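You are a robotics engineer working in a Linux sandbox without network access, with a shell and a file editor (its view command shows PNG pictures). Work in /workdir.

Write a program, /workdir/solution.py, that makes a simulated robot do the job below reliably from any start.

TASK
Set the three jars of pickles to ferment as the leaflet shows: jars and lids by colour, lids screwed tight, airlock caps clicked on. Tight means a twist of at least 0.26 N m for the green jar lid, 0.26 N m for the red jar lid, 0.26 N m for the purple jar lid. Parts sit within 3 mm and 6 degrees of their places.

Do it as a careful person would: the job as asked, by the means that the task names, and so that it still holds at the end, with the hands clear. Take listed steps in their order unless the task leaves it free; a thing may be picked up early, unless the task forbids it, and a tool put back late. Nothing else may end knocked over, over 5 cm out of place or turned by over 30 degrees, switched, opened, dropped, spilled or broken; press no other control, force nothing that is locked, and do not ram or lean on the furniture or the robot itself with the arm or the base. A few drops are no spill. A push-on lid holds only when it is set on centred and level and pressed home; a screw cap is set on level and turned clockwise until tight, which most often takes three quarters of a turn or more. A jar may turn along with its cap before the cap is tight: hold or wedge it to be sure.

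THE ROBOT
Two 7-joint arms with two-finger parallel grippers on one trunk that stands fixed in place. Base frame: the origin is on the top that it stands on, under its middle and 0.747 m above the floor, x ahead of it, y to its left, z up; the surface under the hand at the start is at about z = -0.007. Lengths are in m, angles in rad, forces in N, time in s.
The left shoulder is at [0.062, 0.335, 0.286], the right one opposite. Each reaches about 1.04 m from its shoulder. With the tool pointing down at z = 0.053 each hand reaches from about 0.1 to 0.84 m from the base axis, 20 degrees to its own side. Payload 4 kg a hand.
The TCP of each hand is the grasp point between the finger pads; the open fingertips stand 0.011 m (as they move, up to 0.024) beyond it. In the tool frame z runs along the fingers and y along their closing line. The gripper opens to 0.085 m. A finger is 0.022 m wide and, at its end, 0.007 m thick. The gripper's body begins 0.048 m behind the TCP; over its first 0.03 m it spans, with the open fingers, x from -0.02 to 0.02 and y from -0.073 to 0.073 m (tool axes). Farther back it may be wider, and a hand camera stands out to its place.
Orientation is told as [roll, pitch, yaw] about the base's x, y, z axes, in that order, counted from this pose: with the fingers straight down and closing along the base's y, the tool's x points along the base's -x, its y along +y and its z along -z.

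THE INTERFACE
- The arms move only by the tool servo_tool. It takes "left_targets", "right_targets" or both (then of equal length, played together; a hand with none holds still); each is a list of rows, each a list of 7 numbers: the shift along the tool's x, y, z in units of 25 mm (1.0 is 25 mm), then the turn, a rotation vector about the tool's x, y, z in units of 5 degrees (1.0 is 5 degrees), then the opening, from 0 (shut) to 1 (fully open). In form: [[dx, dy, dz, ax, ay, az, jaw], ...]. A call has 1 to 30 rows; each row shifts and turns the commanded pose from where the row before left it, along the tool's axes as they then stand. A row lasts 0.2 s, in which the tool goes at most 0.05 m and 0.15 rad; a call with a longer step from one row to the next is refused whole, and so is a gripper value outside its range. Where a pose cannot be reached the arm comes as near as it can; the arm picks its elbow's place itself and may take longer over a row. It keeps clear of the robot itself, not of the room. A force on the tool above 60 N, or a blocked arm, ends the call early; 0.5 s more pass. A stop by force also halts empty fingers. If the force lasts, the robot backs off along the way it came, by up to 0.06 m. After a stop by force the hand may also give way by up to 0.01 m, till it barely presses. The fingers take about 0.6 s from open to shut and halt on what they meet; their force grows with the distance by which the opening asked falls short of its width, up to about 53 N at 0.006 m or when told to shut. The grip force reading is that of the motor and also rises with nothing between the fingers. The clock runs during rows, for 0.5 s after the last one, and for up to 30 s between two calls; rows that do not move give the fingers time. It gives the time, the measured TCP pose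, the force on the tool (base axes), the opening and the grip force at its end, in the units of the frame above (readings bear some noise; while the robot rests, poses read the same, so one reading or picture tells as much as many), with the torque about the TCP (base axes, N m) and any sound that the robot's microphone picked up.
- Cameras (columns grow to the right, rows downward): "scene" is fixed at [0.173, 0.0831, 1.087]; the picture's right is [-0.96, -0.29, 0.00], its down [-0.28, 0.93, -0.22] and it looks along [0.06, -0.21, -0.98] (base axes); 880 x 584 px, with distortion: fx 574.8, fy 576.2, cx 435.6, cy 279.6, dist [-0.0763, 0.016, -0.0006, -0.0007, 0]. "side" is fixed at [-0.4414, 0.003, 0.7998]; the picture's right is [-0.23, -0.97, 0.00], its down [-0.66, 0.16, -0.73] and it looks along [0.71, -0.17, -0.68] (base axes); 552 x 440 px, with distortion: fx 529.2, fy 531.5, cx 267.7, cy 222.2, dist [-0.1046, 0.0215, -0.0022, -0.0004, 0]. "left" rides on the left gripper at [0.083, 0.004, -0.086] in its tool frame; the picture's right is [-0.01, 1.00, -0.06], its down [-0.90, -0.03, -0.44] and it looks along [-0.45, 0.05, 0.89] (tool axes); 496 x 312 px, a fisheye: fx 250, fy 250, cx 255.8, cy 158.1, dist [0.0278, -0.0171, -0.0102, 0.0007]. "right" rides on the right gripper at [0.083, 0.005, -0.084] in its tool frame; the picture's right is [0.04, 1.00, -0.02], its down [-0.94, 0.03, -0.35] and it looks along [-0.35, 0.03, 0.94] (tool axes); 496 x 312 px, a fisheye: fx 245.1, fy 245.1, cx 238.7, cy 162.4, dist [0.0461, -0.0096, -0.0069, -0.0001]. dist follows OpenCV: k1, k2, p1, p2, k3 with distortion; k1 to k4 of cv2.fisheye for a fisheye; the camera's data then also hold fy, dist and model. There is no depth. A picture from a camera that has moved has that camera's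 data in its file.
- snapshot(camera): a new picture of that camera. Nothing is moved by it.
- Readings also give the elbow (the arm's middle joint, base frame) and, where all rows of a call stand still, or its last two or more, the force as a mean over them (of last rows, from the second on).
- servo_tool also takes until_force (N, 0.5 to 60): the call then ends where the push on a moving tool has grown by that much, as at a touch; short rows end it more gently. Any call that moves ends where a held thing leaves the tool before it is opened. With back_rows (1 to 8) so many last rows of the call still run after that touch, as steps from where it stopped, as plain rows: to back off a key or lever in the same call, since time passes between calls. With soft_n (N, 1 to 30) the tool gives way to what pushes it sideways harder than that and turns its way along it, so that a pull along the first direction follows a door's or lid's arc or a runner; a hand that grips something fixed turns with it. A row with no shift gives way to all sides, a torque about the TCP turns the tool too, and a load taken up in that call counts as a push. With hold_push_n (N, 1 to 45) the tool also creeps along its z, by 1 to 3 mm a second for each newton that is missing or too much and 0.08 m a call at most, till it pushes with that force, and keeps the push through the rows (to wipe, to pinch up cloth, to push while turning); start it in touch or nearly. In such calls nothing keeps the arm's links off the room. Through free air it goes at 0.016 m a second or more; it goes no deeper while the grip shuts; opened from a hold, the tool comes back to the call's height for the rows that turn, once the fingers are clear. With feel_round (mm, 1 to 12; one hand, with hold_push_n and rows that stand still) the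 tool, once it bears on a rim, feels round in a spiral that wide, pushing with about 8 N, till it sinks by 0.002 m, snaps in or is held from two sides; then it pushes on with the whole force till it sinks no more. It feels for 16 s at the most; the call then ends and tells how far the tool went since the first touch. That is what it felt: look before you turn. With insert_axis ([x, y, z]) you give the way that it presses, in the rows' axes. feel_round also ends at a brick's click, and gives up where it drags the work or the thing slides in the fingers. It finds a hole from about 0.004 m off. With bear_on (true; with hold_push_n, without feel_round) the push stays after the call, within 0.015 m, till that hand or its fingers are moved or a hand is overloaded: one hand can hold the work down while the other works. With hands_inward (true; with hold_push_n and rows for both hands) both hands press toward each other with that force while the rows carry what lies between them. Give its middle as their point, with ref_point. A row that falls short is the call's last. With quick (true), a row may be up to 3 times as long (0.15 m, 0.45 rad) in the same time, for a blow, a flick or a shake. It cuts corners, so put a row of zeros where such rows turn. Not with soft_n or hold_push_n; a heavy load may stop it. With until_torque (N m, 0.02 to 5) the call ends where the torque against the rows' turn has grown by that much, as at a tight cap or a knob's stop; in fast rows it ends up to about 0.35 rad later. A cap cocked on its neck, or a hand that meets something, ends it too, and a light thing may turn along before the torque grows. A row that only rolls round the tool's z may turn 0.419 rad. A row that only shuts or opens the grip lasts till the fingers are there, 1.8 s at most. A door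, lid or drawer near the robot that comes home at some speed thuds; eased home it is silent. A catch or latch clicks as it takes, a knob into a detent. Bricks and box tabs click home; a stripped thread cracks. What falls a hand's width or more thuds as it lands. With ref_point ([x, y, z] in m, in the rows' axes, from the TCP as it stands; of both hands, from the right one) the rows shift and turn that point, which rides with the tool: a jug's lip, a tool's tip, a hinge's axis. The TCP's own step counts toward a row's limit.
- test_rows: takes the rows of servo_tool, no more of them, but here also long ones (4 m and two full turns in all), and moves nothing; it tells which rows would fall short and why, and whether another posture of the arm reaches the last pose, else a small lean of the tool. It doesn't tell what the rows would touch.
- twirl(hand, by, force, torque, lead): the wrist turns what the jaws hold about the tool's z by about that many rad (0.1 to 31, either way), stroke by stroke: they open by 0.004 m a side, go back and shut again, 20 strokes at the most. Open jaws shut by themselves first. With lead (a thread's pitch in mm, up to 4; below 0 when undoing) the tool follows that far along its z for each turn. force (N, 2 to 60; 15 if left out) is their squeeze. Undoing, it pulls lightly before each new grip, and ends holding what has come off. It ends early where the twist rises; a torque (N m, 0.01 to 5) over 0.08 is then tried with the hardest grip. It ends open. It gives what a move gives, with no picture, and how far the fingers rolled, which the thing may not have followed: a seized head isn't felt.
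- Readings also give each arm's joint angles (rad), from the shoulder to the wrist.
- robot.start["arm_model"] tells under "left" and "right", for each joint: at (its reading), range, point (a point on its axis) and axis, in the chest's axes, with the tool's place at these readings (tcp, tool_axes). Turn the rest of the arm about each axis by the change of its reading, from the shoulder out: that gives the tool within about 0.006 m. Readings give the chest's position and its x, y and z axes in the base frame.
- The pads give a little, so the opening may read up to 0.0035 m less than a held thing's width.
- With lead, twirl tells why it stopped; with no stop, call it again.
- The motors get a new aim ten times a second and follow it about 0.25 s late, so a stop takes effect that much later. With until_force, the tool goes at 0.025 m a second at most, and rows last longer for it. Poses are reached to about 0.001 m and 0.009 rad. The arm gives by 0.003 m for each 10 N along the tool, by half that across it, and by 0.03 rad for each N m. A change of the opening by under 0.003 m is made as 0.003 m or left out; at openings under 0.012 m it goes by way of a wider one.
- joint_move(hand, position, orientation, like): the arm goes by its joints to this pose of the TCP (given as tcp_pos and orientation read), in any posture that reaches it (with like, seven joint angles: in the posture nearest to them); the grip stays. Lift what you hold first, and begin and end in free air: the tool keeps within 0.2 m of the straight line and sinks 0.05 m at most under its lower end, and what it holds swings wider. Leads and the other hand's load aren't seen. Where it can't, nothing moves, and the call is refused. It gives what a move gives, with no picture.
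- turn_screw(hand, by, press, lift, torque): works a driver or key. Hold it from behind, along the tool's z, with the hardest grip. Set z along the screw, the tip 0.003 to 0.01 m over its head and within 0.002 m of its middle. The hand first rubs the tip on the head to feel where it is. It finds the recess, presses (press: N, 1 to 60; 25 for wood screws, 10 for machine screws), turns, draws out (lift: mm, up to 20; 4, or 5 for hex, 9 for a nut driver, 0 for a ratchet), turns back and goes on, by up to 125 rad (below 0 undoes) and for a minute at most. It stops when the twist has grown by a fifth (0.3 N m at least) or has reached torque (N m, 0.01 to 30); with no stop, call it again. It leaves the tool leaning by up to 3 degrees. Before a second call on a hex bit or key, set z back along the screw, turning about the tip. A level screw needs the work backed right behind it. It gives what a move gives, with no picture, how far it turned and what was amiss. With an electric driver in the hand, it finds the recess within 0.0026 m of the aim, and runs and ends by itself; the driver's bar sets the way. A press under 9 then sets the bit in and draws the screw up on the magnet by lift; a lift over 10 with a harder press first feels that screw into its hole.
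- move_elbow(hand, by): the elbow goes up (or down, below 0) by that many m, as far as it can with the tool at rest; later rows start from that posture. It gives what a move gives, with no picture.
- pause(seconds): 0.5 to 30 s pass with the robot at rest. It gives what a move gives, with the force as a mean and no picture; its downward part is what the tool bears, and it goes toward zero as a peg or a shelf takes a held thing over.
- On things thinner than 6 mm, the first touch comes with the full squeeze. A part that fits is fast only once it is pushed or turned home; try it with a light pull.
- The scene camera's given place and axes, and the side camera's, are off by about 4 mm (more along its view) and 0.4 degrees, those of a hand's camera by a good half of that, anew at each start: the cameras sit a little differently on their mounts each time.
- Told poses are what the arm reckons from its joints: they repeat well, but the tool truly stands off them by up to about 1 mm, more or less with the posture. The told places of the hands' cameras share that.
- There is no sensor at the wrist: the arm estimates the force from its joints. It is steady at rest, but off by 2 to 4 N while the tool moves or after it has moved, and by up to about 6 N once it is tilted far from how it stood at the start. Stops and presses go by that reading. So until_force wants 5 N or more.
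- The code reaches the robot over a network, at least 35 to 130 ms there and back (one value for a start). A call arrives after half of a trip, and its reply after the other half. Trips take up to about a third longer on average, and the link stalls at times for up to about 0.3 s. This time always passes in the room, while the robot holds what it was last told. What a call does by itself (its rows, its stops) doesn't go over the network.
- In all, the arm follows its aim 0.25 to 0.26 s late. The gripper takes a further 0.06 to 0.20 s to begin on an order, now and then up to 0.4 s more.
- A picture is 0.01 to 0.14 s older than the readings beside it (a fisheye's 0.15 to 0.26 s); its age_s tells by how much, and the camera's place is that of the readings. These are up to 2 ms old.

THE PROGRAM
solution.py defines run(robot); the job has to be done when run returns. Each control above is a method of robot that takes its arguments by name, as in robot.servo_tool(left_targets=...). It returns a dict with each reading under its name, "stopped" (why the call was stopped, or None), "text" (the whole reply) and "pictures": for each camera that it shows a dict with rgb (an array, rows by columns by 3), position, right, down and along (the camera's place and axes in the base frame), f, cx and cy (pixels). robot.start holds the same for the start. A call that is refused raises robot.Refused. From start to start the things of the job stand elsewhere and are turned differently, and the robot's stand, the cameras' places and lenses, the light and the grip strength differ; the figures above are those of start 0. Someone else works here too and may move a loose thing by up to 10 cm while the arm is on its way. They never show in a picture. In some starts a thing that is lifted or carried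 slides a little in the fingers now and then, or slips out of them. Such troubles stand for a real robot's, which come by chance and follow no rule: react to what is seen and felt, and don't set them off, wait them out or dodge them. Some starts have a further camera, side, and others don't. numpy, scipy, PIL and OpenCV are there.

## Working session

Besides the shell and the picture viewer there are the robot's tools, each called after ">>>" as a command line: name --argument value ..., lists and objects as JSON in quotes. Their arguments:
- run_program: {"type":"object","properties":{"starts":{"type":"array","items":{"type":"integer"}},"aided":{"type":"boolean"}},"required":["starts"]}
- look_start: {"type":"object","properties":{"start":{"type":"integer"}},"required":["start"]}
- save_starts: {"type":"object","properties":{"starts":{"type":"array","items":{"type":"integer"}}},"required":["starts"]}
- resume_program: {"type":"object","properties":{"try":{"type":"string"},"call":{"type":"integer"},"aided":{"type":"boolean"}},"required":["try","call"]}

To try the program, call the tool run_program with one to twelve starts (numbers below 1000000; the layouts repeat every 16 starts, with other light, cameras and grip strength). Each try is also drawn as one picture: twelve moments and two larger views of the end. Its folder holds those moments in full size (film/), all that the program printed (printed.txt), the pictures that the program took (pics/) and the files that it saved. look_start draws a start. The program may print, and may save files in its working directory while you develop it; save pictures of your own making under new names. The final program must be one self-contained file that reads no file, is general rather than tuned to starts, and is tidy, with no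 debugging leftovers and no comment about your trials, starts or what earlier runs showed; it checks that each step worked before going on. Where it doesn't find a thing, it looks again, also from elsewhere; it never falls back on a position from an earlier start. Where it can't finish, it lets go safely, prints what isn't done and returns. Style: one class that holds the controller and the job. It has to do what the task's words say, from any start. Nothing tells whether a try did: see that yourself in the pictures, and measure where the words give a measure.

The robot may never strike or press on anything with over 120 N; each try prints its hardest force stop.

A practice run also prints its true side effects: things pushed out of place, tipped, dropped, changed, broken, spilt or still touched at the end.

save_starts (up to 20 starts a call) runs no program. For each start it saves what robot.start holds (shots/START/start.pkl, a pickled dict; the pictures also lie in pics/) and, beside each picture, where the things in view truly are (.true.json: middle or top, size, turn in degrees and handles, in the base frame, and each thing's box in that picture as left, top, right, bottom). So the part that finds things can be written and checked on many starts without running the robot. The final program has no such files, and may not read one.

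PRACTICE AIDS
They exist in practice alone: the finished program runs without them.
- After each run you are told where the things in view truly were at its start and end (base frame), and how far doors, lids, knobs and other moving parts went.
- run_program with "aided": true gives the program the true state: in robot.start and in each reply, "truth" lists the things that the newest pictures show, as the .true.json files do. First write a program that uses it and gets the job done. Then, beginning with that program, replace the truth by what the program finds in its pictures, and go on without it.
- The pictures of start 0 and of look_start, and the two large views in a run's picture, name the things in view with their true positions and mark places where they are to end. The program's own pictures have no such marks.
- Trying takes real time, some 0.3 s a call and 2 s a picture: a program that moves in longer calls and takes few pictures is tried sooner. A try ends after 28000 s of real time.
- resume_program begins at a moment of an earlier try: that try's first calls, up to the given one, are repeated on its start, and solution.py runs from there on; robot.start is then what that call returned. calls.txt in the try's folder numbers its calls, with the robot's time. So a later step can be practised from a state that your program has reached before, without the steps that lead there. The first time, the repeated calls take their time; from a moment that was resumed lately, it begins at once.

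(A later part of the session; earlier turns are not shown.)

```bash
cd /workdir; cat > tf.sh <<'E'
sed -e 's/stopped in row \([0-9]*\) ([a-z]* hand): the force on the tool changed by as much as was asked/STOP/' -e 's/until_force/uf/' -e 's/  */ /g' -e 's/\[ /[/g' | cut -c1-${1:-200}
E
grep -n "measure_crate\|touch_crate\|found" runs/011_start33/trace.txt | head -24 | sh tf.sh; grep -n "PICK\|!!\|short\|SLID\|INSPECT" runs/011_start33/trace.txt | head -50 | sh tf.sh
```

```text
11: measure_crate 0 [4, 5, 6, 7] crate [347.8 -47.4 12. ] tilt[0. 0.] yaw-42.9 sc0.940 su0.98 se0.90 moved [-6. 1.5 1.5] mount [-1.1 0.3 0. -1.9 -1.9 -0. ]
17: short 21.8 touch_crate 6
22: measure_crate 1 [4, 5, 6, 7, 8] crate [347.8 -47.4 13.6] tilt[0. 0.] yaw-43.1 sc0.929 su0.97 se0.90 moved [0. 0. 0.] mount [-2. -0.2 1.1 -4.3 -0.9 3.4]
36: measure_crate 2 [14, 15, 16, 17] crate [346.8 -46.6 13.4] tilt[0. 0.] yaw-42.7 sc0.928 su0.97 se0.88 moved [-1. 0.7 -0.2] mount [1.8 1.8 -0. -1.4 -3.4 0.4]
42: short 19.6 touch_crate 6
47: measure_crate 3 [14, 15, 16, 17, 18] crate [346.9 -46.7 13. ] tilt[0. 0.] yaw-42.9 sc0.931 su0.94 se0.88 moved [0. -0. 0.] mount [1.7 1.5 -0.4 -2.9 -2.4 3. ]
106: found red jar [373.9 224.2 49.2] tilt[0. 0.] yaw-7.3 sc0.931 su0.78 se0.98 | err[1.9 0.2 0.2] tilt0 yaw-98.0
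107: found purple jar [65.5 193.2 49.4] tilt[0. 0.] yaw-48.7 sc0.931 su0.76 se0.82 | err[0.5 0.2 0.4] tilt0 yaw-140.0
108: found green jar [173.9 -32.8 49.2] tilt[0. 0.] yaw-15.8 sc0.931 su0.53 se0.95 | err[-0.1 0.2 0.2] tilt0 yaw-61.0
109: found red lid [151.1 -178.5 11.5] tilt[0. 0.] yaw-42.9 sc0.931 su0.73 se1.00 | err[0.1 0.5 0.5] tilt0 yaw165.0
110: found purple lid [297. -184.2 11.8] tilt[0. 0.] yaw-42.9 sc0.931 su0.80 se1.00 | err[-0. -0.2 0.8] tilt0 yaw-30.0
111: found green lid [237.5 -274.5 12.1] tilt[0. 0.] yaw-42.9 sc0.931 su0.77 se1.00 | err[-0.5 0.5 1.1] tilt0 yaw-57.0
112: found None cap [548.6 -223.1 3.3] tilt[0. 0.] yaw-42.9 sc0.931 su0.83 se0.98 | err[0.6 0.9 0.3] tilt0 yaw-44.0
113: found None cap [552.1 -90.5 3.3] tilt[0. 0.] yaw-42.9 sc0.931 su0.77 se0.92 | err[1.1 0.5 0.3] tilt0 yaw107.0
114: found None cap [632. -195.8 3.1] tilt[0. 0.] yaw-42.9 sc0.931 su0.85 se0.77 | err[1. 1.2 0.1] tilt0 yaw175.0
115: found None press [260.7 -110.5 11.3] tilt[0. 0.] yaw85.7 sc0.931 su0.94 se1.00 | err[0.7 0.5 0.3] tilt0 yaw86.0
116: found None press [377.6 -366.6 11.2] tilt[0. 0.] yaw-31.6 sc0.931 su0.96 se0.85 | err[0.6 0.4 0.2] tilt0 yaw148.0
117: found None press [364.7 -270.6 11.5] tilt[0. 0.] yaw40.0 sc0.931 su0.92 se0.99 | err[-0.3 0.4 0.5] tilt0 yaw40.0
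118: found None stand [561.6 -291.3 6.8] tilt[0. 0.] yaw177.7 sc0.931 su0.80 se0.75
119: found None airlock [677.2 -420. 24. ] tilt[0. 0.] yaw-42.9 sc0.931 su0.98 se0.93 | err[0.2 0. 0. ] tilt0 yaw48.0
120: found None airlock [513.6 -325.7 24.1] tilt[0. 0.] yaw-42.9 sc0.931 su0.92 se1.00 | err[0.6 0.3 0.1] tilt0 yaw-28.0
121: found None airlock [529.5 -175.9 24.5] tilt[0. 0.] yaw-42.9 sc0.931 su0.82 se0.99 | err[0.5 0.1 0.5] tilt0 yaw-34.0
265: found red jar [373.3 223.7 49. ] tilt[0. 0.] yaw-7.3 sc0.931 su0.75 se1.00 | err[1.3 -0.3 0. ] tilt0 yaw-98.0
266: found green jar [425. -489.4 49.6] tilt[0. 0.] yaw22.9 sc0.931 su0.72 se0.96 | err[-0. 0.6 0.6] tilt0 yaw-67.0
17: short 21.8 touch_crate 6
42: short 19.6 touch_crate 6
122:PICK jar green [173.9 -32.8 -2.2] right [180. 0.] cost0.1 direct
149: short 22.8 insert
152: short 22.1 insert
165: short 22.4 insert
168: short 22.1 insert
181: short 22.3 insert
184: short 23.2 insert
186:!! green jar, jar: it does not go in
191: SLID [-0.6 0. -2.6] [-0. -1.5 0. ] jar [428. -489.6 131.7] tilt[1.5 -0.4] yaw-23.1 sc0.931 su0.58 se0.89
195: short 2.8 put_down
284: INSPECT jar None
285:PICK jar green [425. -489.4 -1.9] right [90. 0.] cost0.4 direct
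315: short 21.9 insert
318: short 1.9 insert
324: INSPECT jar [0.3 0.4 0. ]
325:PICK jar red [373.3 223.7 -2.4] right [180. 0.] cost0.1 direct
343: SLID [-0.3 -0. 1.7] [0. 0.1 -0.1] jar [294.6 1.4 174.9] tilt[-0.2 -0.1] yaw-42.8 sc0.931 su0.87 se1.00 | err[-0.4 0.4 -0.1] tilt0 yaw-129.0
351: short -0.6 insert
357: INSPECT jar [0.3 -0.4 0. ]
358:PICK jar purple [66.2 193.2 -2.3] right [180. -5.] cost0.6 direct
384: short -0.2 insert
390: INSPECT jar [0.4 -0. 0. ]
391:PICK press None [377.9 -366.7 -1.7] right [0. 0.] cost0.1 direct
417: short 0.6 insert
423: INSPECT press None
424:!! green jar, press: it does not sit in its place
505: INSPECT press None
506:PICK press None [364.8 -270.9 -1.8] left [0. 0.] cost0.1 direct
533: short 12.1 insert
535: short 12.2 insert 18
548: short 12.0 insert
550: short 11.7 insert 18
563: short 11.9 insert
565: short 12.1 insert 18
567:!! green jar, press: it does not go in
574: short 0.2 put_down
579:!! no route (0.018, np.float64(0.13261245433244453))
656: INSPECT press None
657:PICK press None [361.3 145.8 -1.9] right [0. 0.] cost0.1 direct
683: short 12.2 insert
685: short 12.2 insert 18
698: short 12.2 insert
700: short 12.0 insert 18
713: short 12.3 insert
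715: short 12.2 insert 18
717:!! green jar, press: it does not go in
721:!! freeing the hand: the arm was stopped on its way
738:!! no route (0.018, np.float64(0.13261245433244453))
```

View /workdir/runs/011_start33/film.png

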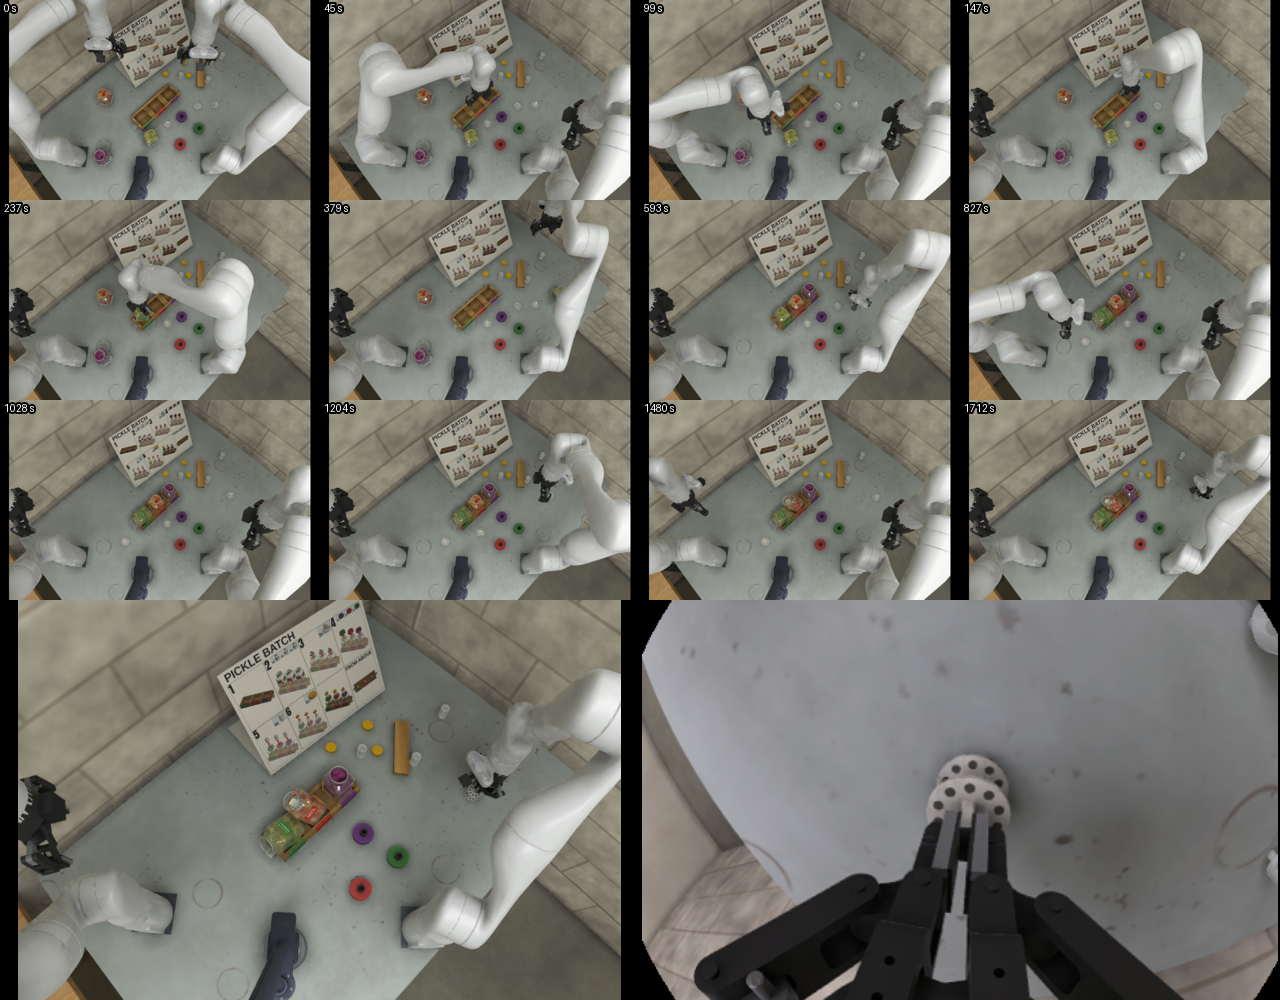

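```bash
cd /workdir && wc -l src/* && cat src/g_job.py
```

```text
   84 src/a_head.py
  101 src/b_view.py
  217 src/c_outline.py
  201 src/d_find.py
  160 src/e_arm.py
  135 src/f_plan.py
  593 src/g_job.py
 1491 total


# ---------------------------------------------------------------- the job

def require(condition, trouble):
    if not condition:
        raise RuntimeError(trouble)


class PickleBatch:
    """Controls both arms and does the job."""

    def __init__(self, robot):
        self.robot, self.now = robot, robot.start
        self.hands = [Record(name=name, arm=arm_model(robot.start, name), mount=np.zeros(6), opening=FULL_OPEN,
                             home=None, load=None, outline=None) for name in ("left", "right")]
        for hand in self.hands:
            hand.aim, hand.rest = self.pose(hand), self.joints(hand)
        self.hand = self.hands[0]
        self.trunk = trunk_solids([hand.arm for hand in self.hands])
        self.crate = self.leaflet = None
        self.loose, self.stacks, self.tried = [], [], []
        self.snaps = 0
        self.survey_shifts = itertools.cycle([0 * X, *circle(0.06, 0.0, 5)[:, :3]])

    # ------------------------------------------------------------ moving

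    def pose(self, hand=None):
        name = (hand or self.hand).name
        return (np.array(self.now[name + "_tcp_pos"]),
                Rotation.from_euler("xyz", self.now[name + "_orientation"]).as_matrix() @ TOOL_DOWN)

    def joints(self, hand=None):
        return np.array(self.now[(hand or self.hand).name + "_joint angles"])

    def width(self):
        return self.now[self.hand.name + "_grip_width"]

    def servo(self, p=None, R=None, speed=0.15, rest=0, **options):
        """Moves the working hand straight to a pose; tells whether it got there."""
        hand = self.hand
        start, axes = hand.aim
        p, R = start if p is None else p, axes if R is None else R
        swing = rotvec(axes.T @ R)
        count = int(np.clip(np.ceil(max(length(p - start) / (0.2 * speed), length(swing) / 0.12)), 1, 30 - rest))
        jaw = float(np.clip(hand.opening / FULL_OPEN, 0, 1))
        rows = [np.r_[(p - start) @ axes @ turn(swing * i / count) / (0.025 * count), np.degrees(swing) / (5 * count),
                      jaw].tolist() for i in range(count)]
        self.now = self.robot.servo_tool(**{hand.name + "_targets": rows + [[0.0] * 6 + [jaw]] * rest}, **options)
        self.snaps += "snap" in self.now["text"]
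        arrived = not self.now["stopped"] and "as far as the arm can" not in self.now["text"]
        hand.aim = (p, R) if arrived and "hold_push_n" not in options else self.pose()
        return arrived

    def glide(self, p, R=None, speed=0.15, **options):
        require(self.servo(p, R, speed, **options), "the hand was stopped on its way")

    def creep(self, p, R):
        """Moves slowly and gives up where the hand keeps touching something on the way."""
        require(any(self.servo(p, R, until_force=7) for _ in range(3)), "something is in the hand's way")

    def set_jaws(self, opening):
        self.hand.opening = opening
        self.servo(rest=1)

    def lower(self, p, force=8):
        """Lowers the tool until it bears with this force, and tells how far it ends above p.

        A stop short of p counts only when the next try gets no deeper.
        """
        for _ in range(6):
            before = self.pose()[0][2]
            self.servo(p - (0.004 + GIVE * force) * Z, speed=0.012, until_force=force)
            height = self.pose()[0][2]
            if height < p[2] + MM or height > before - 0.7 * MM:
                break
        return height - p[2]

    def parts(self):
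        return [part for stack in self.stacks for part in stack.parts]

    def obstacles(self, hand, but=()):
        """The solids that this hand keeps clear of, the table aside."""
        crate = self.crate
        behind = max(0.36, *((other.arm.shoulder - crate.p) @ crate.R[:, 1] + 0.085 for other in self.hands))
        walls = [solid(crate.p + crate.R @ centre, np.ones(3), crate.R) for centre in ((0, behind + 1, 0), (1.6, 0, 0))]
        others = [body for other in self.hands if other is not hand for body in arm_solids(other.arm, other.rest)]
        return (walls + padded(others, 0.02) + padded(self.trunk, 0.008) + padded(solids_of(self.leaflet), 0.006)
                + all_solids(thing for thing in [crate, *self.loose, *self.parts()] if not among(thing, but)))

    def travel(self, p, R):
        """Takes the working hand to a pose, over the things on the table."""
        hand = self.hand
        goal = postures(hand.arm, p[None], R[None])[0][0]
        balls, solids = tool_balls(self.width(), hand.load), self.obstacles(hand)
        path = []
        for gap, floor in ((0.018, 0.065 if hand.load else 0.135), (0.008, 0.065), (-0.001, 0.065)):
            path = path or route(hand.arm, self.joints(), goal, balls, solids, gap, self.crate.p[2] + floor)
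        require(path, "there is no free way for the arm")
        for a, b in zip(path, path[1:]):
            for joints in np.linspace(a, b, 2 + int(np.abs(b - a)[:6].max() / 1.0))[1:]:
                at = forward(hand.arm, joints)
                self.now = self.robot.joint_move(hand=hand.name, position=at.p.tolist(), like=joints.tolist(),
                                                 orientation=Rotation.from_matrix(at.R @ TOOL_DOWN).as_euler("xyz").tolist())
                hand.aim = self.pose() if self.now["stopped"] else (at.p, at.R)
                require(not self.now["stopped"], "the arm was stopped on its way")

    def draw_back(self, shift):
        hand = self.hand
        self.servo(hand.aim[0] + 0.2 * (hand.arm.shoulder - hand.aim[0]) * (X + Y) + 0.04 * Z + shift, speed=0.08)
        hand.rest = self.joints()

    def park(self):
        """Folds the working arm up over its own shoulder, always alike and with its camera away from the work."""
        hand, arm = self.hand, self.hand.arm
        if hand.home is None:
            swing, spin = grid(ticks(0.3, 0.15), ticks(2.4, 0.4)).T
            p = arm.shoulder + np.c_[0.08 * np.cos(swing), 0.08 * np.sin(swing), np.full(len(swing), 0.13)]
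            R = tool_axes(swing + spin + np.pi, 0 * spin)
            gaps = clearance(arm, postures(arm, p, R)[0], tool_balls(FULL_OPEN), self.obstacles(hand))
            choice = (np.minimum(gaps, 0.04) + 0.1 * length(p + 0.1 * R[:, :, 0] - 0.2 * X)).argmax()
            hand.home = p[choice], R[choice]
        self.travel(*hand.home)
        hand.rest = self.joints()

    def use(self, hand):
        if hand is not self.hand:
            self.park()
            self.hand = hand

    # ------------------------------------------------------------ looking

    def look(self, camera=None):
        """A new view, with the robot itself masked out."""
        camera = camera or self.hand.name
        self.now = self.robot.pause(seconds=0.5)
        view = masked(make_view(self.robot.snapshot(camera=camera)["pictures"][camera]), self.trunk)
        for hand in self.hands:
            if hand.name == camera:
                p, view.tool_R = self.pose(hand)
                view = remounted(view, hand.mount)
                fingers = hand_balls(self.now[hand.name + "_grip_width"])
                fingers = fingers[fingers[:, 3] < 0.02]
                hide_balls(view, p + fingers[:, :3] @ view.tool_R.T, fingers[:, 3])
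            else:
                view = masked(view, arm_solids(hand.arm, self.joints(hand)))
        return view

    def viewpoint(self, hand, target, span, yaw=None):
        """The tool's pose for a view of target from this far, at about this yaw or else near the present posture."""
        yaws, leans = np.radians(grid(ALL_ROUND, [-15, 0, 15, 30, 45])).T
        R = tool_axes(yaws, leans)
        p = target - R @ (np.array([0.083, 0, -0.085]) + span * unit(np.array([-0.25, 0, 1])))
        clutter = solid(self.crate.p, (2, 2, 0.125))
        costs = approach_costs(hand.arm, [p], R, tool_balls(FULL_OPEN), self.obstacles(hand) + [clutter], -1)
        costs += 4 * leans ** 2
        way = 0.1 * length(postures(hand.arm, p, R)[0] - self.joints(hand)) if yaw is None else 2 * wrap(yaws - yaw) ** 2
        choice = (costs + way).argmin()
        return Record(cost=costs[choice], p=p[choice], R=R[choice])

    def look_from(self, point):
        self.travel(point.p, point.R)
        return self.look()

    def find_crate(self):
        """Finds the crate and the leaflet, with the hands drawn further back and up at each new try."""
        for _ in range(4):
            views = [self.look(camera) for camera in ("scene", "right", "left")]
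            crate = best(find_crate(view) for view in views)
            if crate.score > 0.5:
                self.crate, self.leaflet = crate, find_leaflet(views, crate)
                return views
            for self.hand in self.hands:
                self.draw_back(0)
        raise RuntimeError("the crate was not found")

    def touch_crate(self):
        """The table's height, as felt on the floor of the pocket nearest to the working arm."""
        crate, hand = self.crate, self.hand
        spot = min(placed(crate, [(x * CRATE.pitch, 0, CRATE.floor) for x in (-1, 0, 1)]),
                   key=lambda point: abs(length(point - hand.arm.shoulder) - 0.55)) + fingertip(0) * Z
        R = tool_axes(np.radians(np.arange(0, 360, 15)), np.zeros(24))
        stops = [np.tile(spot + rise * Z, (24, 1)) for rise in (0, 0.05, 0.14)]
        R = R[(approach_costs(hand.arm, stops, R, tool_balls(0), self.obstacles(hand, [crate]), -1)
               + np.abs(R[:, :, 1] @ crate.R[:, 1])).argmin()]
        self.set_jaws(0)
        self.travel(spot + 0.14 * Z, R)
        self.glide(spot + 0.02 * Z, R, speed=0.08)
        require(self.lower(spot - 0.02 * Z, 6) > 0, "the crate's floor was not felt")
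        self.servo(hand.aim[0] - 1.5 * MM * Z, rest=1)
        height = crate.p[2] + self.pose()[0][2] - spot[2]
        self.glide(spot + 0.04 * Z)
        self.set_jaws(FULL_OPEN)
        return height

    def calibrate(self):
        """Measures the crate and how the working hand's camera sits, from views all round and by touch."""
        hand = self.hand
        points = [self.viewpoint(hand, self.crate.p, 0.26, heading(self.crate.R[:, 0]) + k * np.pi / 2) for k in range(4)]
        points.sort(key=lambda point: postures(hand.arm, point.p[None], point.R[None])[0][0, 6])
        views = [self.look_from(point) for point in points if np.isfinite(point.cost)]
        self.crate = measure_crate(views, self.crate)
        self.crate.p[2] = self.touch_crate()
        views.append(self.look())
        self.glide(hand.aim[0] + 0.1 * Z)
        self.crate = measure_crate(views, self.crate, height_known=True)
        hand.mount = self.crate.mount
        return [remounted(view, hand.mount) for view in views[:-1]]

    def survey(self, first=False):
        """Looks over the whole table with both hands, each time from other places, and lists the loose things."""
        self.loose, views = [], []
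        shift = next(self.survey_shifts)
        targets = [self.crate.p + self.crate.R @ (shift + [u, v * (-1) ** row - 0.02, 0])
                   for row, u in enumerate(ticks(0.38, 0.19)) for v in ticks(0.18, 0.18)]
        costs = np.array([[self.viewpoint(hand, target, 0.35).cost + 0.2 * length(target - hand.arm.shoulder)
                           for target in targets] for hand in self.hands])
        for hand, own in sorted(zip(self.hands, costs), key=lambda pair: pair[0] is not self.hand):
            self.use(hand)
            self.set_jaws(FULL_OPEN)
            views += self.calibrate() if first else []
            for target in itertools.compress(targets, own <= np.minimum(costs.min(0), 10)):
                views.append(self.look_from(self.viewpoint(hand, target, 0.35)))
        self.leaflet = fit(views, self.leaflet, [0.01, 0.01, 0.005, 0, 0, 0.03, 0.03], widths=(10, 6, 4, 3))
        self.loose = self.detect(views)

    def detect(self, views):
        return find_loose(views, self.crate, [self.leaflet, *self.parts()])

    def unhidden(self, view, thing):
        """The view with all that stands in front of a thing masked out."""
        depth = length((thing.p - view.p)[:2]) if thing.kind != "crate" else np.inf
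        others = [other for other in self.loose + self.parts() if top_of(other) > thing.p[2] + 0.015
                  and length((other.p - view.p)[:2]) < depth - 0.01]
        return masked(view, all_solids(others + ([self.carried()] if self.hand.load else [])))

    def measure(self, views, thing, reach, swing=3):
        return measure([self.unhidden(view, thing) for view in views], thing, reach, swing)

    def carried(self):
        return in_base_axes(self.hand.load, *self.pose())

    def holding(self):
        return self.hand.load is not None and abs(self.width() - width_of(self.hand.load)) < 3.5 * MM

    def check_load(self):
        """Makes sure that the load is still held and follows it where it has slid; gives the view."""
        hand, view = self.hand, self.look()
        require(self.holding(), "it is no longer in the fingers")
        before = in_base_axes(hand.outline or hand.load, *self.pose())
        seen = measure_held(view, before, settled=hand.outline is not None)
        swing = seen.R @ before.R.T
        slid = length(solids_of(seen)[0].p - solids_of(before)[0].p) > 1.5 * MM or length(rotvec(swing)) > 0.035
        if hand.outline is None:
            hand.outline = in_tool_axes(seen, *self.pose())
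        elif slid and seen.support > 0.7 * before.support:
            load = self.carried()
            load = changed(load, p=seen.p + swing @ (load.p - before.p), R=swing @ load.R)
            hand.load, hand.outline = (in_tool_axes(thing, *self.pose()) for thing in (load, seen))
        return view

    # ------------------------------------------------------------ picking and putting down

    def set_down_costs(self, hand, load, p, R, but=(), rise=0.06):
        """How cramped it is to bring a load down to each of these poses, and the tool's poses there."""
        p, R = tool_pose(load, p, R)
        stops = [p, p + rise / 2 * Z, p + rise * Z, aside(p + rise * Z, R)]
        balls = tool_balls(width_of(load) + 0.014)
        return approach_costs(hand.arm, stops, R, balls, self.obstacles(hand, but), self.crate.p[2]), p, R

    def seat_options(self, hand, load, stack, but=()):
        yaws = np.radians(np.arange(0, 360, {"jar": 90, "press": 180}.get(load.kind, 15)))
        return self.set_down_costs(hand, load, self.seat_of(load.kind, stack).p, about(Z, yaws) @ self.crate.R,
                                   [*stack.parts, *but])

    def spot_options(self, hand, load, but=()):
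        """The same for the freest spots of the table, with the load standing or lying as it did before."""
        spots = self.crate.p + grid(ticks(0.36, 0.03), np.arange(-0.27, 0.15, 0.03), [0.0]) @ self.crate.R.T
        free = np.minimum(distance(spots + 0.01 * Z, self.obstacles(hand, but)), 0.1)
< truncated lines 289-307 >
...ening),
                                   [*self.obstacles(hand, [thing, *but]), *more], self.crate.p[2])
            costs += 0.3 * (angles[:, 1] != 0) + 3 * angles[:, 1] ** 2 + 0.5 * (spare < 0.01) + (hold.lean < 0)
            costs += 0.3 * (hand is not self.hand) + (thing.kind == "jar") * np.abs(wrap(angles[:, 0], np.pi / 2))
            for past in self.tried:
                costs += (length(past.thing.p - thing.p) < 0.01) * (length((R - past.R).reshape(-1, 9)) < 0.8)
            options += [Record(cost=costs[i], thing=thing, hand=hand, opening=opening, angles=angles[i],
                               hover=hover[i], R=R[i], load=in_tool_axes(held, p[i], R[i]))
                        for i in np.argsort(costs)[:40] if np.isfinite(costs[i])]
        return options

    def plan_pick(self, things, stack=None):
        """The easiest hold of any of these things that leads to the stack, or else to a free spot."""
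        choice = Record(cost=np.inf)
        for option in sorted((one for thing in things for one in self.grasp_options(thing)), key=lambda one: one.cost):
            hand, load, but = option.hand, option.load, [option.thing]
            onward = detour = np.inf
            if stack and lean_of(load.R) <= load.hold.lean and option.cost + 0.2 < choice.cost:
                onward = (lean_of(load.R) / 30) ** 2 + self.seat_options(hand, load, stack, but)[0].min()
            if onward > DETOUR and option.cost + DETOUR + 0.5 < choice.cost:
                detour = DETOUR + self.spot_options(hand, load, but)[0].min()
            if option.cost + min(onward, detour) < choice.cost:
                choice = changed(option, cost=option.cost + min(onward, detour), direct=onward < detour)
        return choice

    def pick(self, plan):
        require(np.isfinite(plan.cost), "no hand can take it")
        self.tried.append(plan)
        self.use(plan.hand)
        hand, thing = self.hand, plan.thing
        self.set_jaws(plan.opening)
        shifts = np.array([-0.04, -0.02, 0.04, 0] if thing.kind == "jar" else [0.06, 0.03, -0.03, 0])
        lookouts = aside(plan.hover, plan.R, shifts[:, None])
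        costs = approach_costs(hand.arm, np.linspace(lookouts, plan.hover, 3), np.tile(plan.R, (4, 1, 1)),
                               tool_balls(plan.opening), self.obstacles(hand), self.crate.p[2])
        self.travel(lookouts[(costs + np.arange(4)).argmin()], plan.R)
        views = [self.look()]
        self.glide(plan.hover, plan.R)
        views.append(self.look())
        seen = self.measure(views, thing, 0.007, 12)
        require(seen.support > 0.5, "it is not where it was")
        seen.hold, seen.stance = plan.load.hold, seen.R
        p, R = grasp_poses(seen, plan.angles)
        hover = backed_off(p, R, plan.hover[2])
        self.glide(backed_off(p, R, hover[2] - 0.01), R)
        self.creep(p, R)
        self.set_jaws(0)
        hand.load, hand.outline = in_tool_axes(seen, self.pose()[0], R), None
        hand.load.p[1] = 0
        require(self.holding(), "the fingers did not close on it")
        self.loose = [other for other in self.loose if other is not thing]
        self.check_load()
        lift = (0.02 if thing.kind == "airlock" else 0.006) * Z
        self.glide(p + lift, speed=0.05)
        self.glide(hover + lift, speed=0.1)
        self.check_load()

    def let_go(self):
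        """Opens the fingers just clear of the load and draws them off it."""
        hand = self.hand
        thing = self.carried()
        self.set_jaws(max(self.width(), width_of(thing)) + (0.008 if thing.kind == "press" else 0.014))
        hand.load = None
        self.glide(backed_off(*hand.aim, self.hover_height(thing)), speed=0.08)

    def put_down(self, stack=None):
        """Sets the load on a free spot of the table, if a stack is given on one from which it gets there well."""
        hand = self.hand
        costs, places, axes = self.spot_options(hand, hand.load)
        require(np.isfinite(costs.min()), "there is no free spot for it")
        rated = []
        for i in np.argsort(costs)[:np.isfinite(costs).sum()]:
            thing = in_base_axes(hand.load, places[i], axes[i])
            onward = self.plan_pick([thing], stack).cost if stack else 0.0
            rated.append(changed(thing, score=-costs[i] - 2 * onward))
            if onward < 1 or len(rated) > (12 if upright(thing) else 80):
                break
        thing = best(rated)
        self.travel(*tool_pose(hand.load, thing.p + HOVER * Z, thing.R))
        self.check_load()
        p, R = tool_pose(hand.load, thing.p, thing.R)
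        self.creep(p + 0.012 * Z, R)
        self.lower(p)
        self.let_go()
        self.loose.append(thing)

    # ------------------------------------------------------------ assembling

    def seat_of(self, kind, stack):
        """A stack's next part as it comes to rest there, with how deep it is in by then and in which part."""
        crate, size = self.crate, self.crate.scale * MM
        seat = Record(kind=kind, colour=stack.colour if kind in ("jar", "lid") else None, R=crate.R, scale=crate.scale)
        if kind == "jar":
            return changed(seat, p=placed(crate, (stack.place, 0, CRATE.floor)), depth=(CRATE.top - CRATE.floor) * size)
        base, top, depth = {"press": (0, JAR.top, JAR.top - JAR.filling), "lid": (0, JAR.top, LID.rests),
                            "airlock": (2, LID.top, AIRLOCK.stem), "cap": (3, AIRLOCK.top, CAP.seat)}[kind]
        return changed(seat, p=placed(stack.parts[base], (top - depth) * Z), depth=depth * size, base=stack.parts[base])

    def sight_seat(self, stack):
        """Brings the load beside its seat and measures both; gives the axes that the load is to have."""
        hand = self.hand
        costs, p, R = self.seat_options(hand, hand.load, stack)
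        require(np.isfinite(costs.min()), "the hand can't bring it to its place like this")
        costs += 0.05 * length(postures(hand.arm, p, R)[0] - self.joints())
        p, R = p[costs.argmin()], R[costs.argmin()]
        axes = R @ hand.load.R
        lookout = aside(p + 0.06 * Z, R)
        load = np.vstack([skin(body) for body in solids_of(hand.load)]) @ R.T
        for _ in range(10):
            if distance(lookout + load, self.obstacles(hand)).min() < 0.016:
                lookout = lookout + 0.015 * Z
        self.travel(lookout, R)
        view = self.check_load()
        base = self.crate if hand.load.kind == "jar" else self.seat_of(hand.load.kind, stack).base
        seen = self.measure([view], base, 0.002, 0)
        if seen.support > 0.55 and seen.seen > 0.2:
            base.p = np.r_[seen.p[:2], base.p[2]]
            base.R = seen.R
        return axes

    def insert(self, stack):
        """Lowers the load into its seat until it rests there, and lets go."""
        hand, kind = self.hand, self.hand.load.kind
        for _ in range(3):
            axes = self.sight_seat(stack)
            seat = self.seat_of(kind, stack)
            p, R = tool_pose(hand.load, seat.p + (seat.depth + 0.012) * Z, axes)
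            self.glide(np.r_[p[:2], hand.aim[0][2]], R)
            self.glide(p, R, speed=0.08)
            self.check_load()
            p, R = tool_pose(hand.load, seat.p, axes)
            self.glide(p + (seat.depth + 0.005) * Z, R, speed=0.03)
            short = self.lower(p)
            if short > seat.depth - (1.5 if kind == "cap" else 3.5) * MM and self.holding():
                self.servo(rest=2, hold_push_n=10, feel_round=3 if kind == "cap" else 5,
                           insert_axis=(-Z @ hand.aim[1]).tolist())
                p = np.r_[hand.aim[0][:2], p[2]]
                short = self.lower(p)
            if 2 * MM < short < seat.depth - 1.5 * MM:
                short = self.lower(p, 18)
            if short < 3.5 * MM or not self.holding():
                return self.let_go()
            self.glide(hand.aim[0] + 0.06 * Z, speed=0.05)
        raise RuntimeError("it does not go in")

    def inspect(self, seat):
        """Looks at a part's place from above; gives the part if it sits there."""
        hand = self.hand
        R = tool_axes(np.radians(ALL_ROUND), np.zeros(len(ALL_ROUND)))
        over = np.tile(np.r_[seat.p[:2], max(self.hover_height(seat), self.crate.p[2] + 0.165)], (len(R), 1))
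        balls, solids = tool_balls(FULL_OPEN), self.obstacles(hand)
        costs = approach_costs(hand.arm, [over, aside(over, R, 0.05)], R, balls, solids, -1)
        choice = (costs + 0.3 * length(postures(hand.arm, over, R)[0] - self.joints())).argmin()
        self.travel(aside(over, R, 0.05)[choice], R[choice])
        part = self.measure([self.look()], seat, 0.004, 6)
        self.glide(np.r_[seat.p[:2], over[0, 2]])
        if part.support < 0.5 or length((part.p - seat.p)[:2]) > 3 * MM:
            return None
        return changed(part, p=np.r_[part.p[:2], seat.p[2]])

    def screw_tight(self, lid):
        hand = self.hand
        lid.hold, lid.stance = HOLDS["lid"][0], lid.R
        p = grasp_poses(lid, np.zeros(2))[0]
        self.set_jaws(width_of(lid) + 0.014)
        self.creep(p, hand.aim[1])
        hand.load, hand.outline = in_tool_axes(lid, *self.pose()), None
        rolled = 0.0
        for _ in range(3):
            self.now = self.robot.twirl(hand=hand.name, by=13, force=25, torque=TWIST, lead=3)
            hand.aim, hand.opening = self.pose(), self.width()
            rolled += abs(self.now["fingers rolled"])
            tight = "torque asked" in self.now["text"]
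            if tight:
                break
        if tight and rolled < np.pi:
            self.now = self.robot.twirl(hand=hand.name, by=-rolled - 1, force=50, lead=-3)
            hand.aim = self.pose()
            self.set_jaws(0)
            raise RuntimeError("it sits cocked on the neck")
        self.let_go()
        require(tight, "it did not get tight")
        lid.p = lid.p - (LID.tight - LID.rests) * lid.scale * MM * Z

    def press_home(self, part, force):
        """Presses on a part's top with the fingertips; tells how far it then stands above its place."""
        self.set_jaws(0.013)
        over = self.hand.aim[0]
        proud = self.lower(np.r_[part.p[:2], top_of(part) + fingertip(0.013)], force)
        self.glide(over, speed=0.08)
        return proud

    def fasten(self, part):
        if part.kind == "lid":
            self.screw_tight(part)
        if part.kind == "airlock":
            require(any(self.press_home(part, force) < 2.5 * MM for force in (20, 40)), "it does not go home")
        if part.kind == "cap":
            for force in (32, 46):
                if not self.snaps:
                    self.press_home(part, force)
            require(self.snaps, "it did not click")

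    def fetch(self, kind, stack):
        """Brings a loose part to the stack, by way of a free spot or after clearing round it where need be."""
        for _ in range(5):
            things = [thing for thing in self.loose if thing.kind == kind and thing.colour in (None, stack.colour)]
            require(things, "it was not found")
            plan = self.plan_pick(things, stack)
            if np.isinf(plan.cost):
                self.pick(self.plan_pick([other for other in self.loose if other.kind in HOLDS and any(
                    0 < length(other.p - thing.p) < 0.13 and self.grasp_options(thing, [other]) for thing in things)]))
                self.put_down()
                continue
            self.pick(plan)
            if plan.direct:
                return self.insert(stack)
            self.put_down(stack)
        raise RuntimeError("it can't be taken in a way that leads to its place")

    def empty_hand(self):
        """Sets down what the working hand holds and draws the hand up from the work."""
        hand = self.hand
        if self.holding():
            self.servo(hand.aim[0] + 0.05 * Z, speed=0.05)
            self.put_down()
        elif hand.load:
            self.let_go()
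        self.servo(backed_off(*hand.aim, max(hand.aim[0][2] + 0.01, self.crate.p[2] + 0.12)), speed=0.08)

    def attempt(self, what, step):
        """Runs a step and tells whether it went well; a trouble is reported."""
        try:
            step()
        except (RuntimeError, self.robot.Refused) as trouble:
            print(f"{what}: {trouble}")
            return False
        return True

    def recover(self):
        """After a trouble, frees the hand and finds out anew where things are."""
        for _ in range(3):
            if self.attempt("freeing the hand", self.empty_hand) and self.attempt("looking round", self.survey):
                return
        raise RuntimeError("the robot can't go on")

    def install(self, kind, stack, again):
        """Brings the stack's next part, unless an earlier go has left it in place, and fastens it."""
        part = self.inspect(self.seat_of(kind, stack)) if again else None
        if not part:
            self.snaps = 0
            self.fetch(kind, stack)
            part = self.inspect(self.seat_of(kind, stack))
        require(part, "it does not sit in its place")
        self.fasten(part)
        stack.parts.append(part)

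    def prepare(self):
        views = self.find_crate()
        for self.hand in self.hands:
            self.draw_back(-0.04 * self.crate.R[:, 1])
        for self.hand in self.hands[::-1]:
            self.park()
        self.leaflet = find_leaflet(views[1:] + [self.look("scene")], self.crate)
        self.survey(first=True)
        self.stacks = [Record(colour=colour, place=CRATE.pitch * (i - 1), parts=[])
                       for i, colour in enumerate(self.crate.colours)]

    def make_room(self):
        """Moves those parts away from the crate that the jars would box in."""
        jars = [thing for thing in self.loose if thing.kind == "jar"]
        filled = all_solids(self.seat_of("jar", stack) for stack in self.stacks)
        for thing in list(self.loose):
            if thing.kind in ("jar", "stand") or distance(thing.p, filled) > 0.08:
                continue
            now, later = (min([option.cost for option in options], default=np.inf)
                          for options in (self.grasp_options(thing), self.grasp_options(thing, jars, filled)))
            if later > max(now + 0.5, 2.5):
                self.pick(self.plan_pick([thing]))
                self.put_down()

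    def work(self):
        self.prepare()
        for stage, kind in enumerate(HOLDS):
            for stack in self.stacks:
                if kind == "jar" and not self.attempt("making room", self.make_room):
                    self.recover()
                for go in range(5 * (len(stack.parts) == stage)):
                    if self.attempt(f"{stack.colour} jar, {kind}", lambda: self.install(kind, stack, go > 0)):
                        break
                    self.recover()
        self.park()


def run(robot):
    PickleBatch(robot).work()
```

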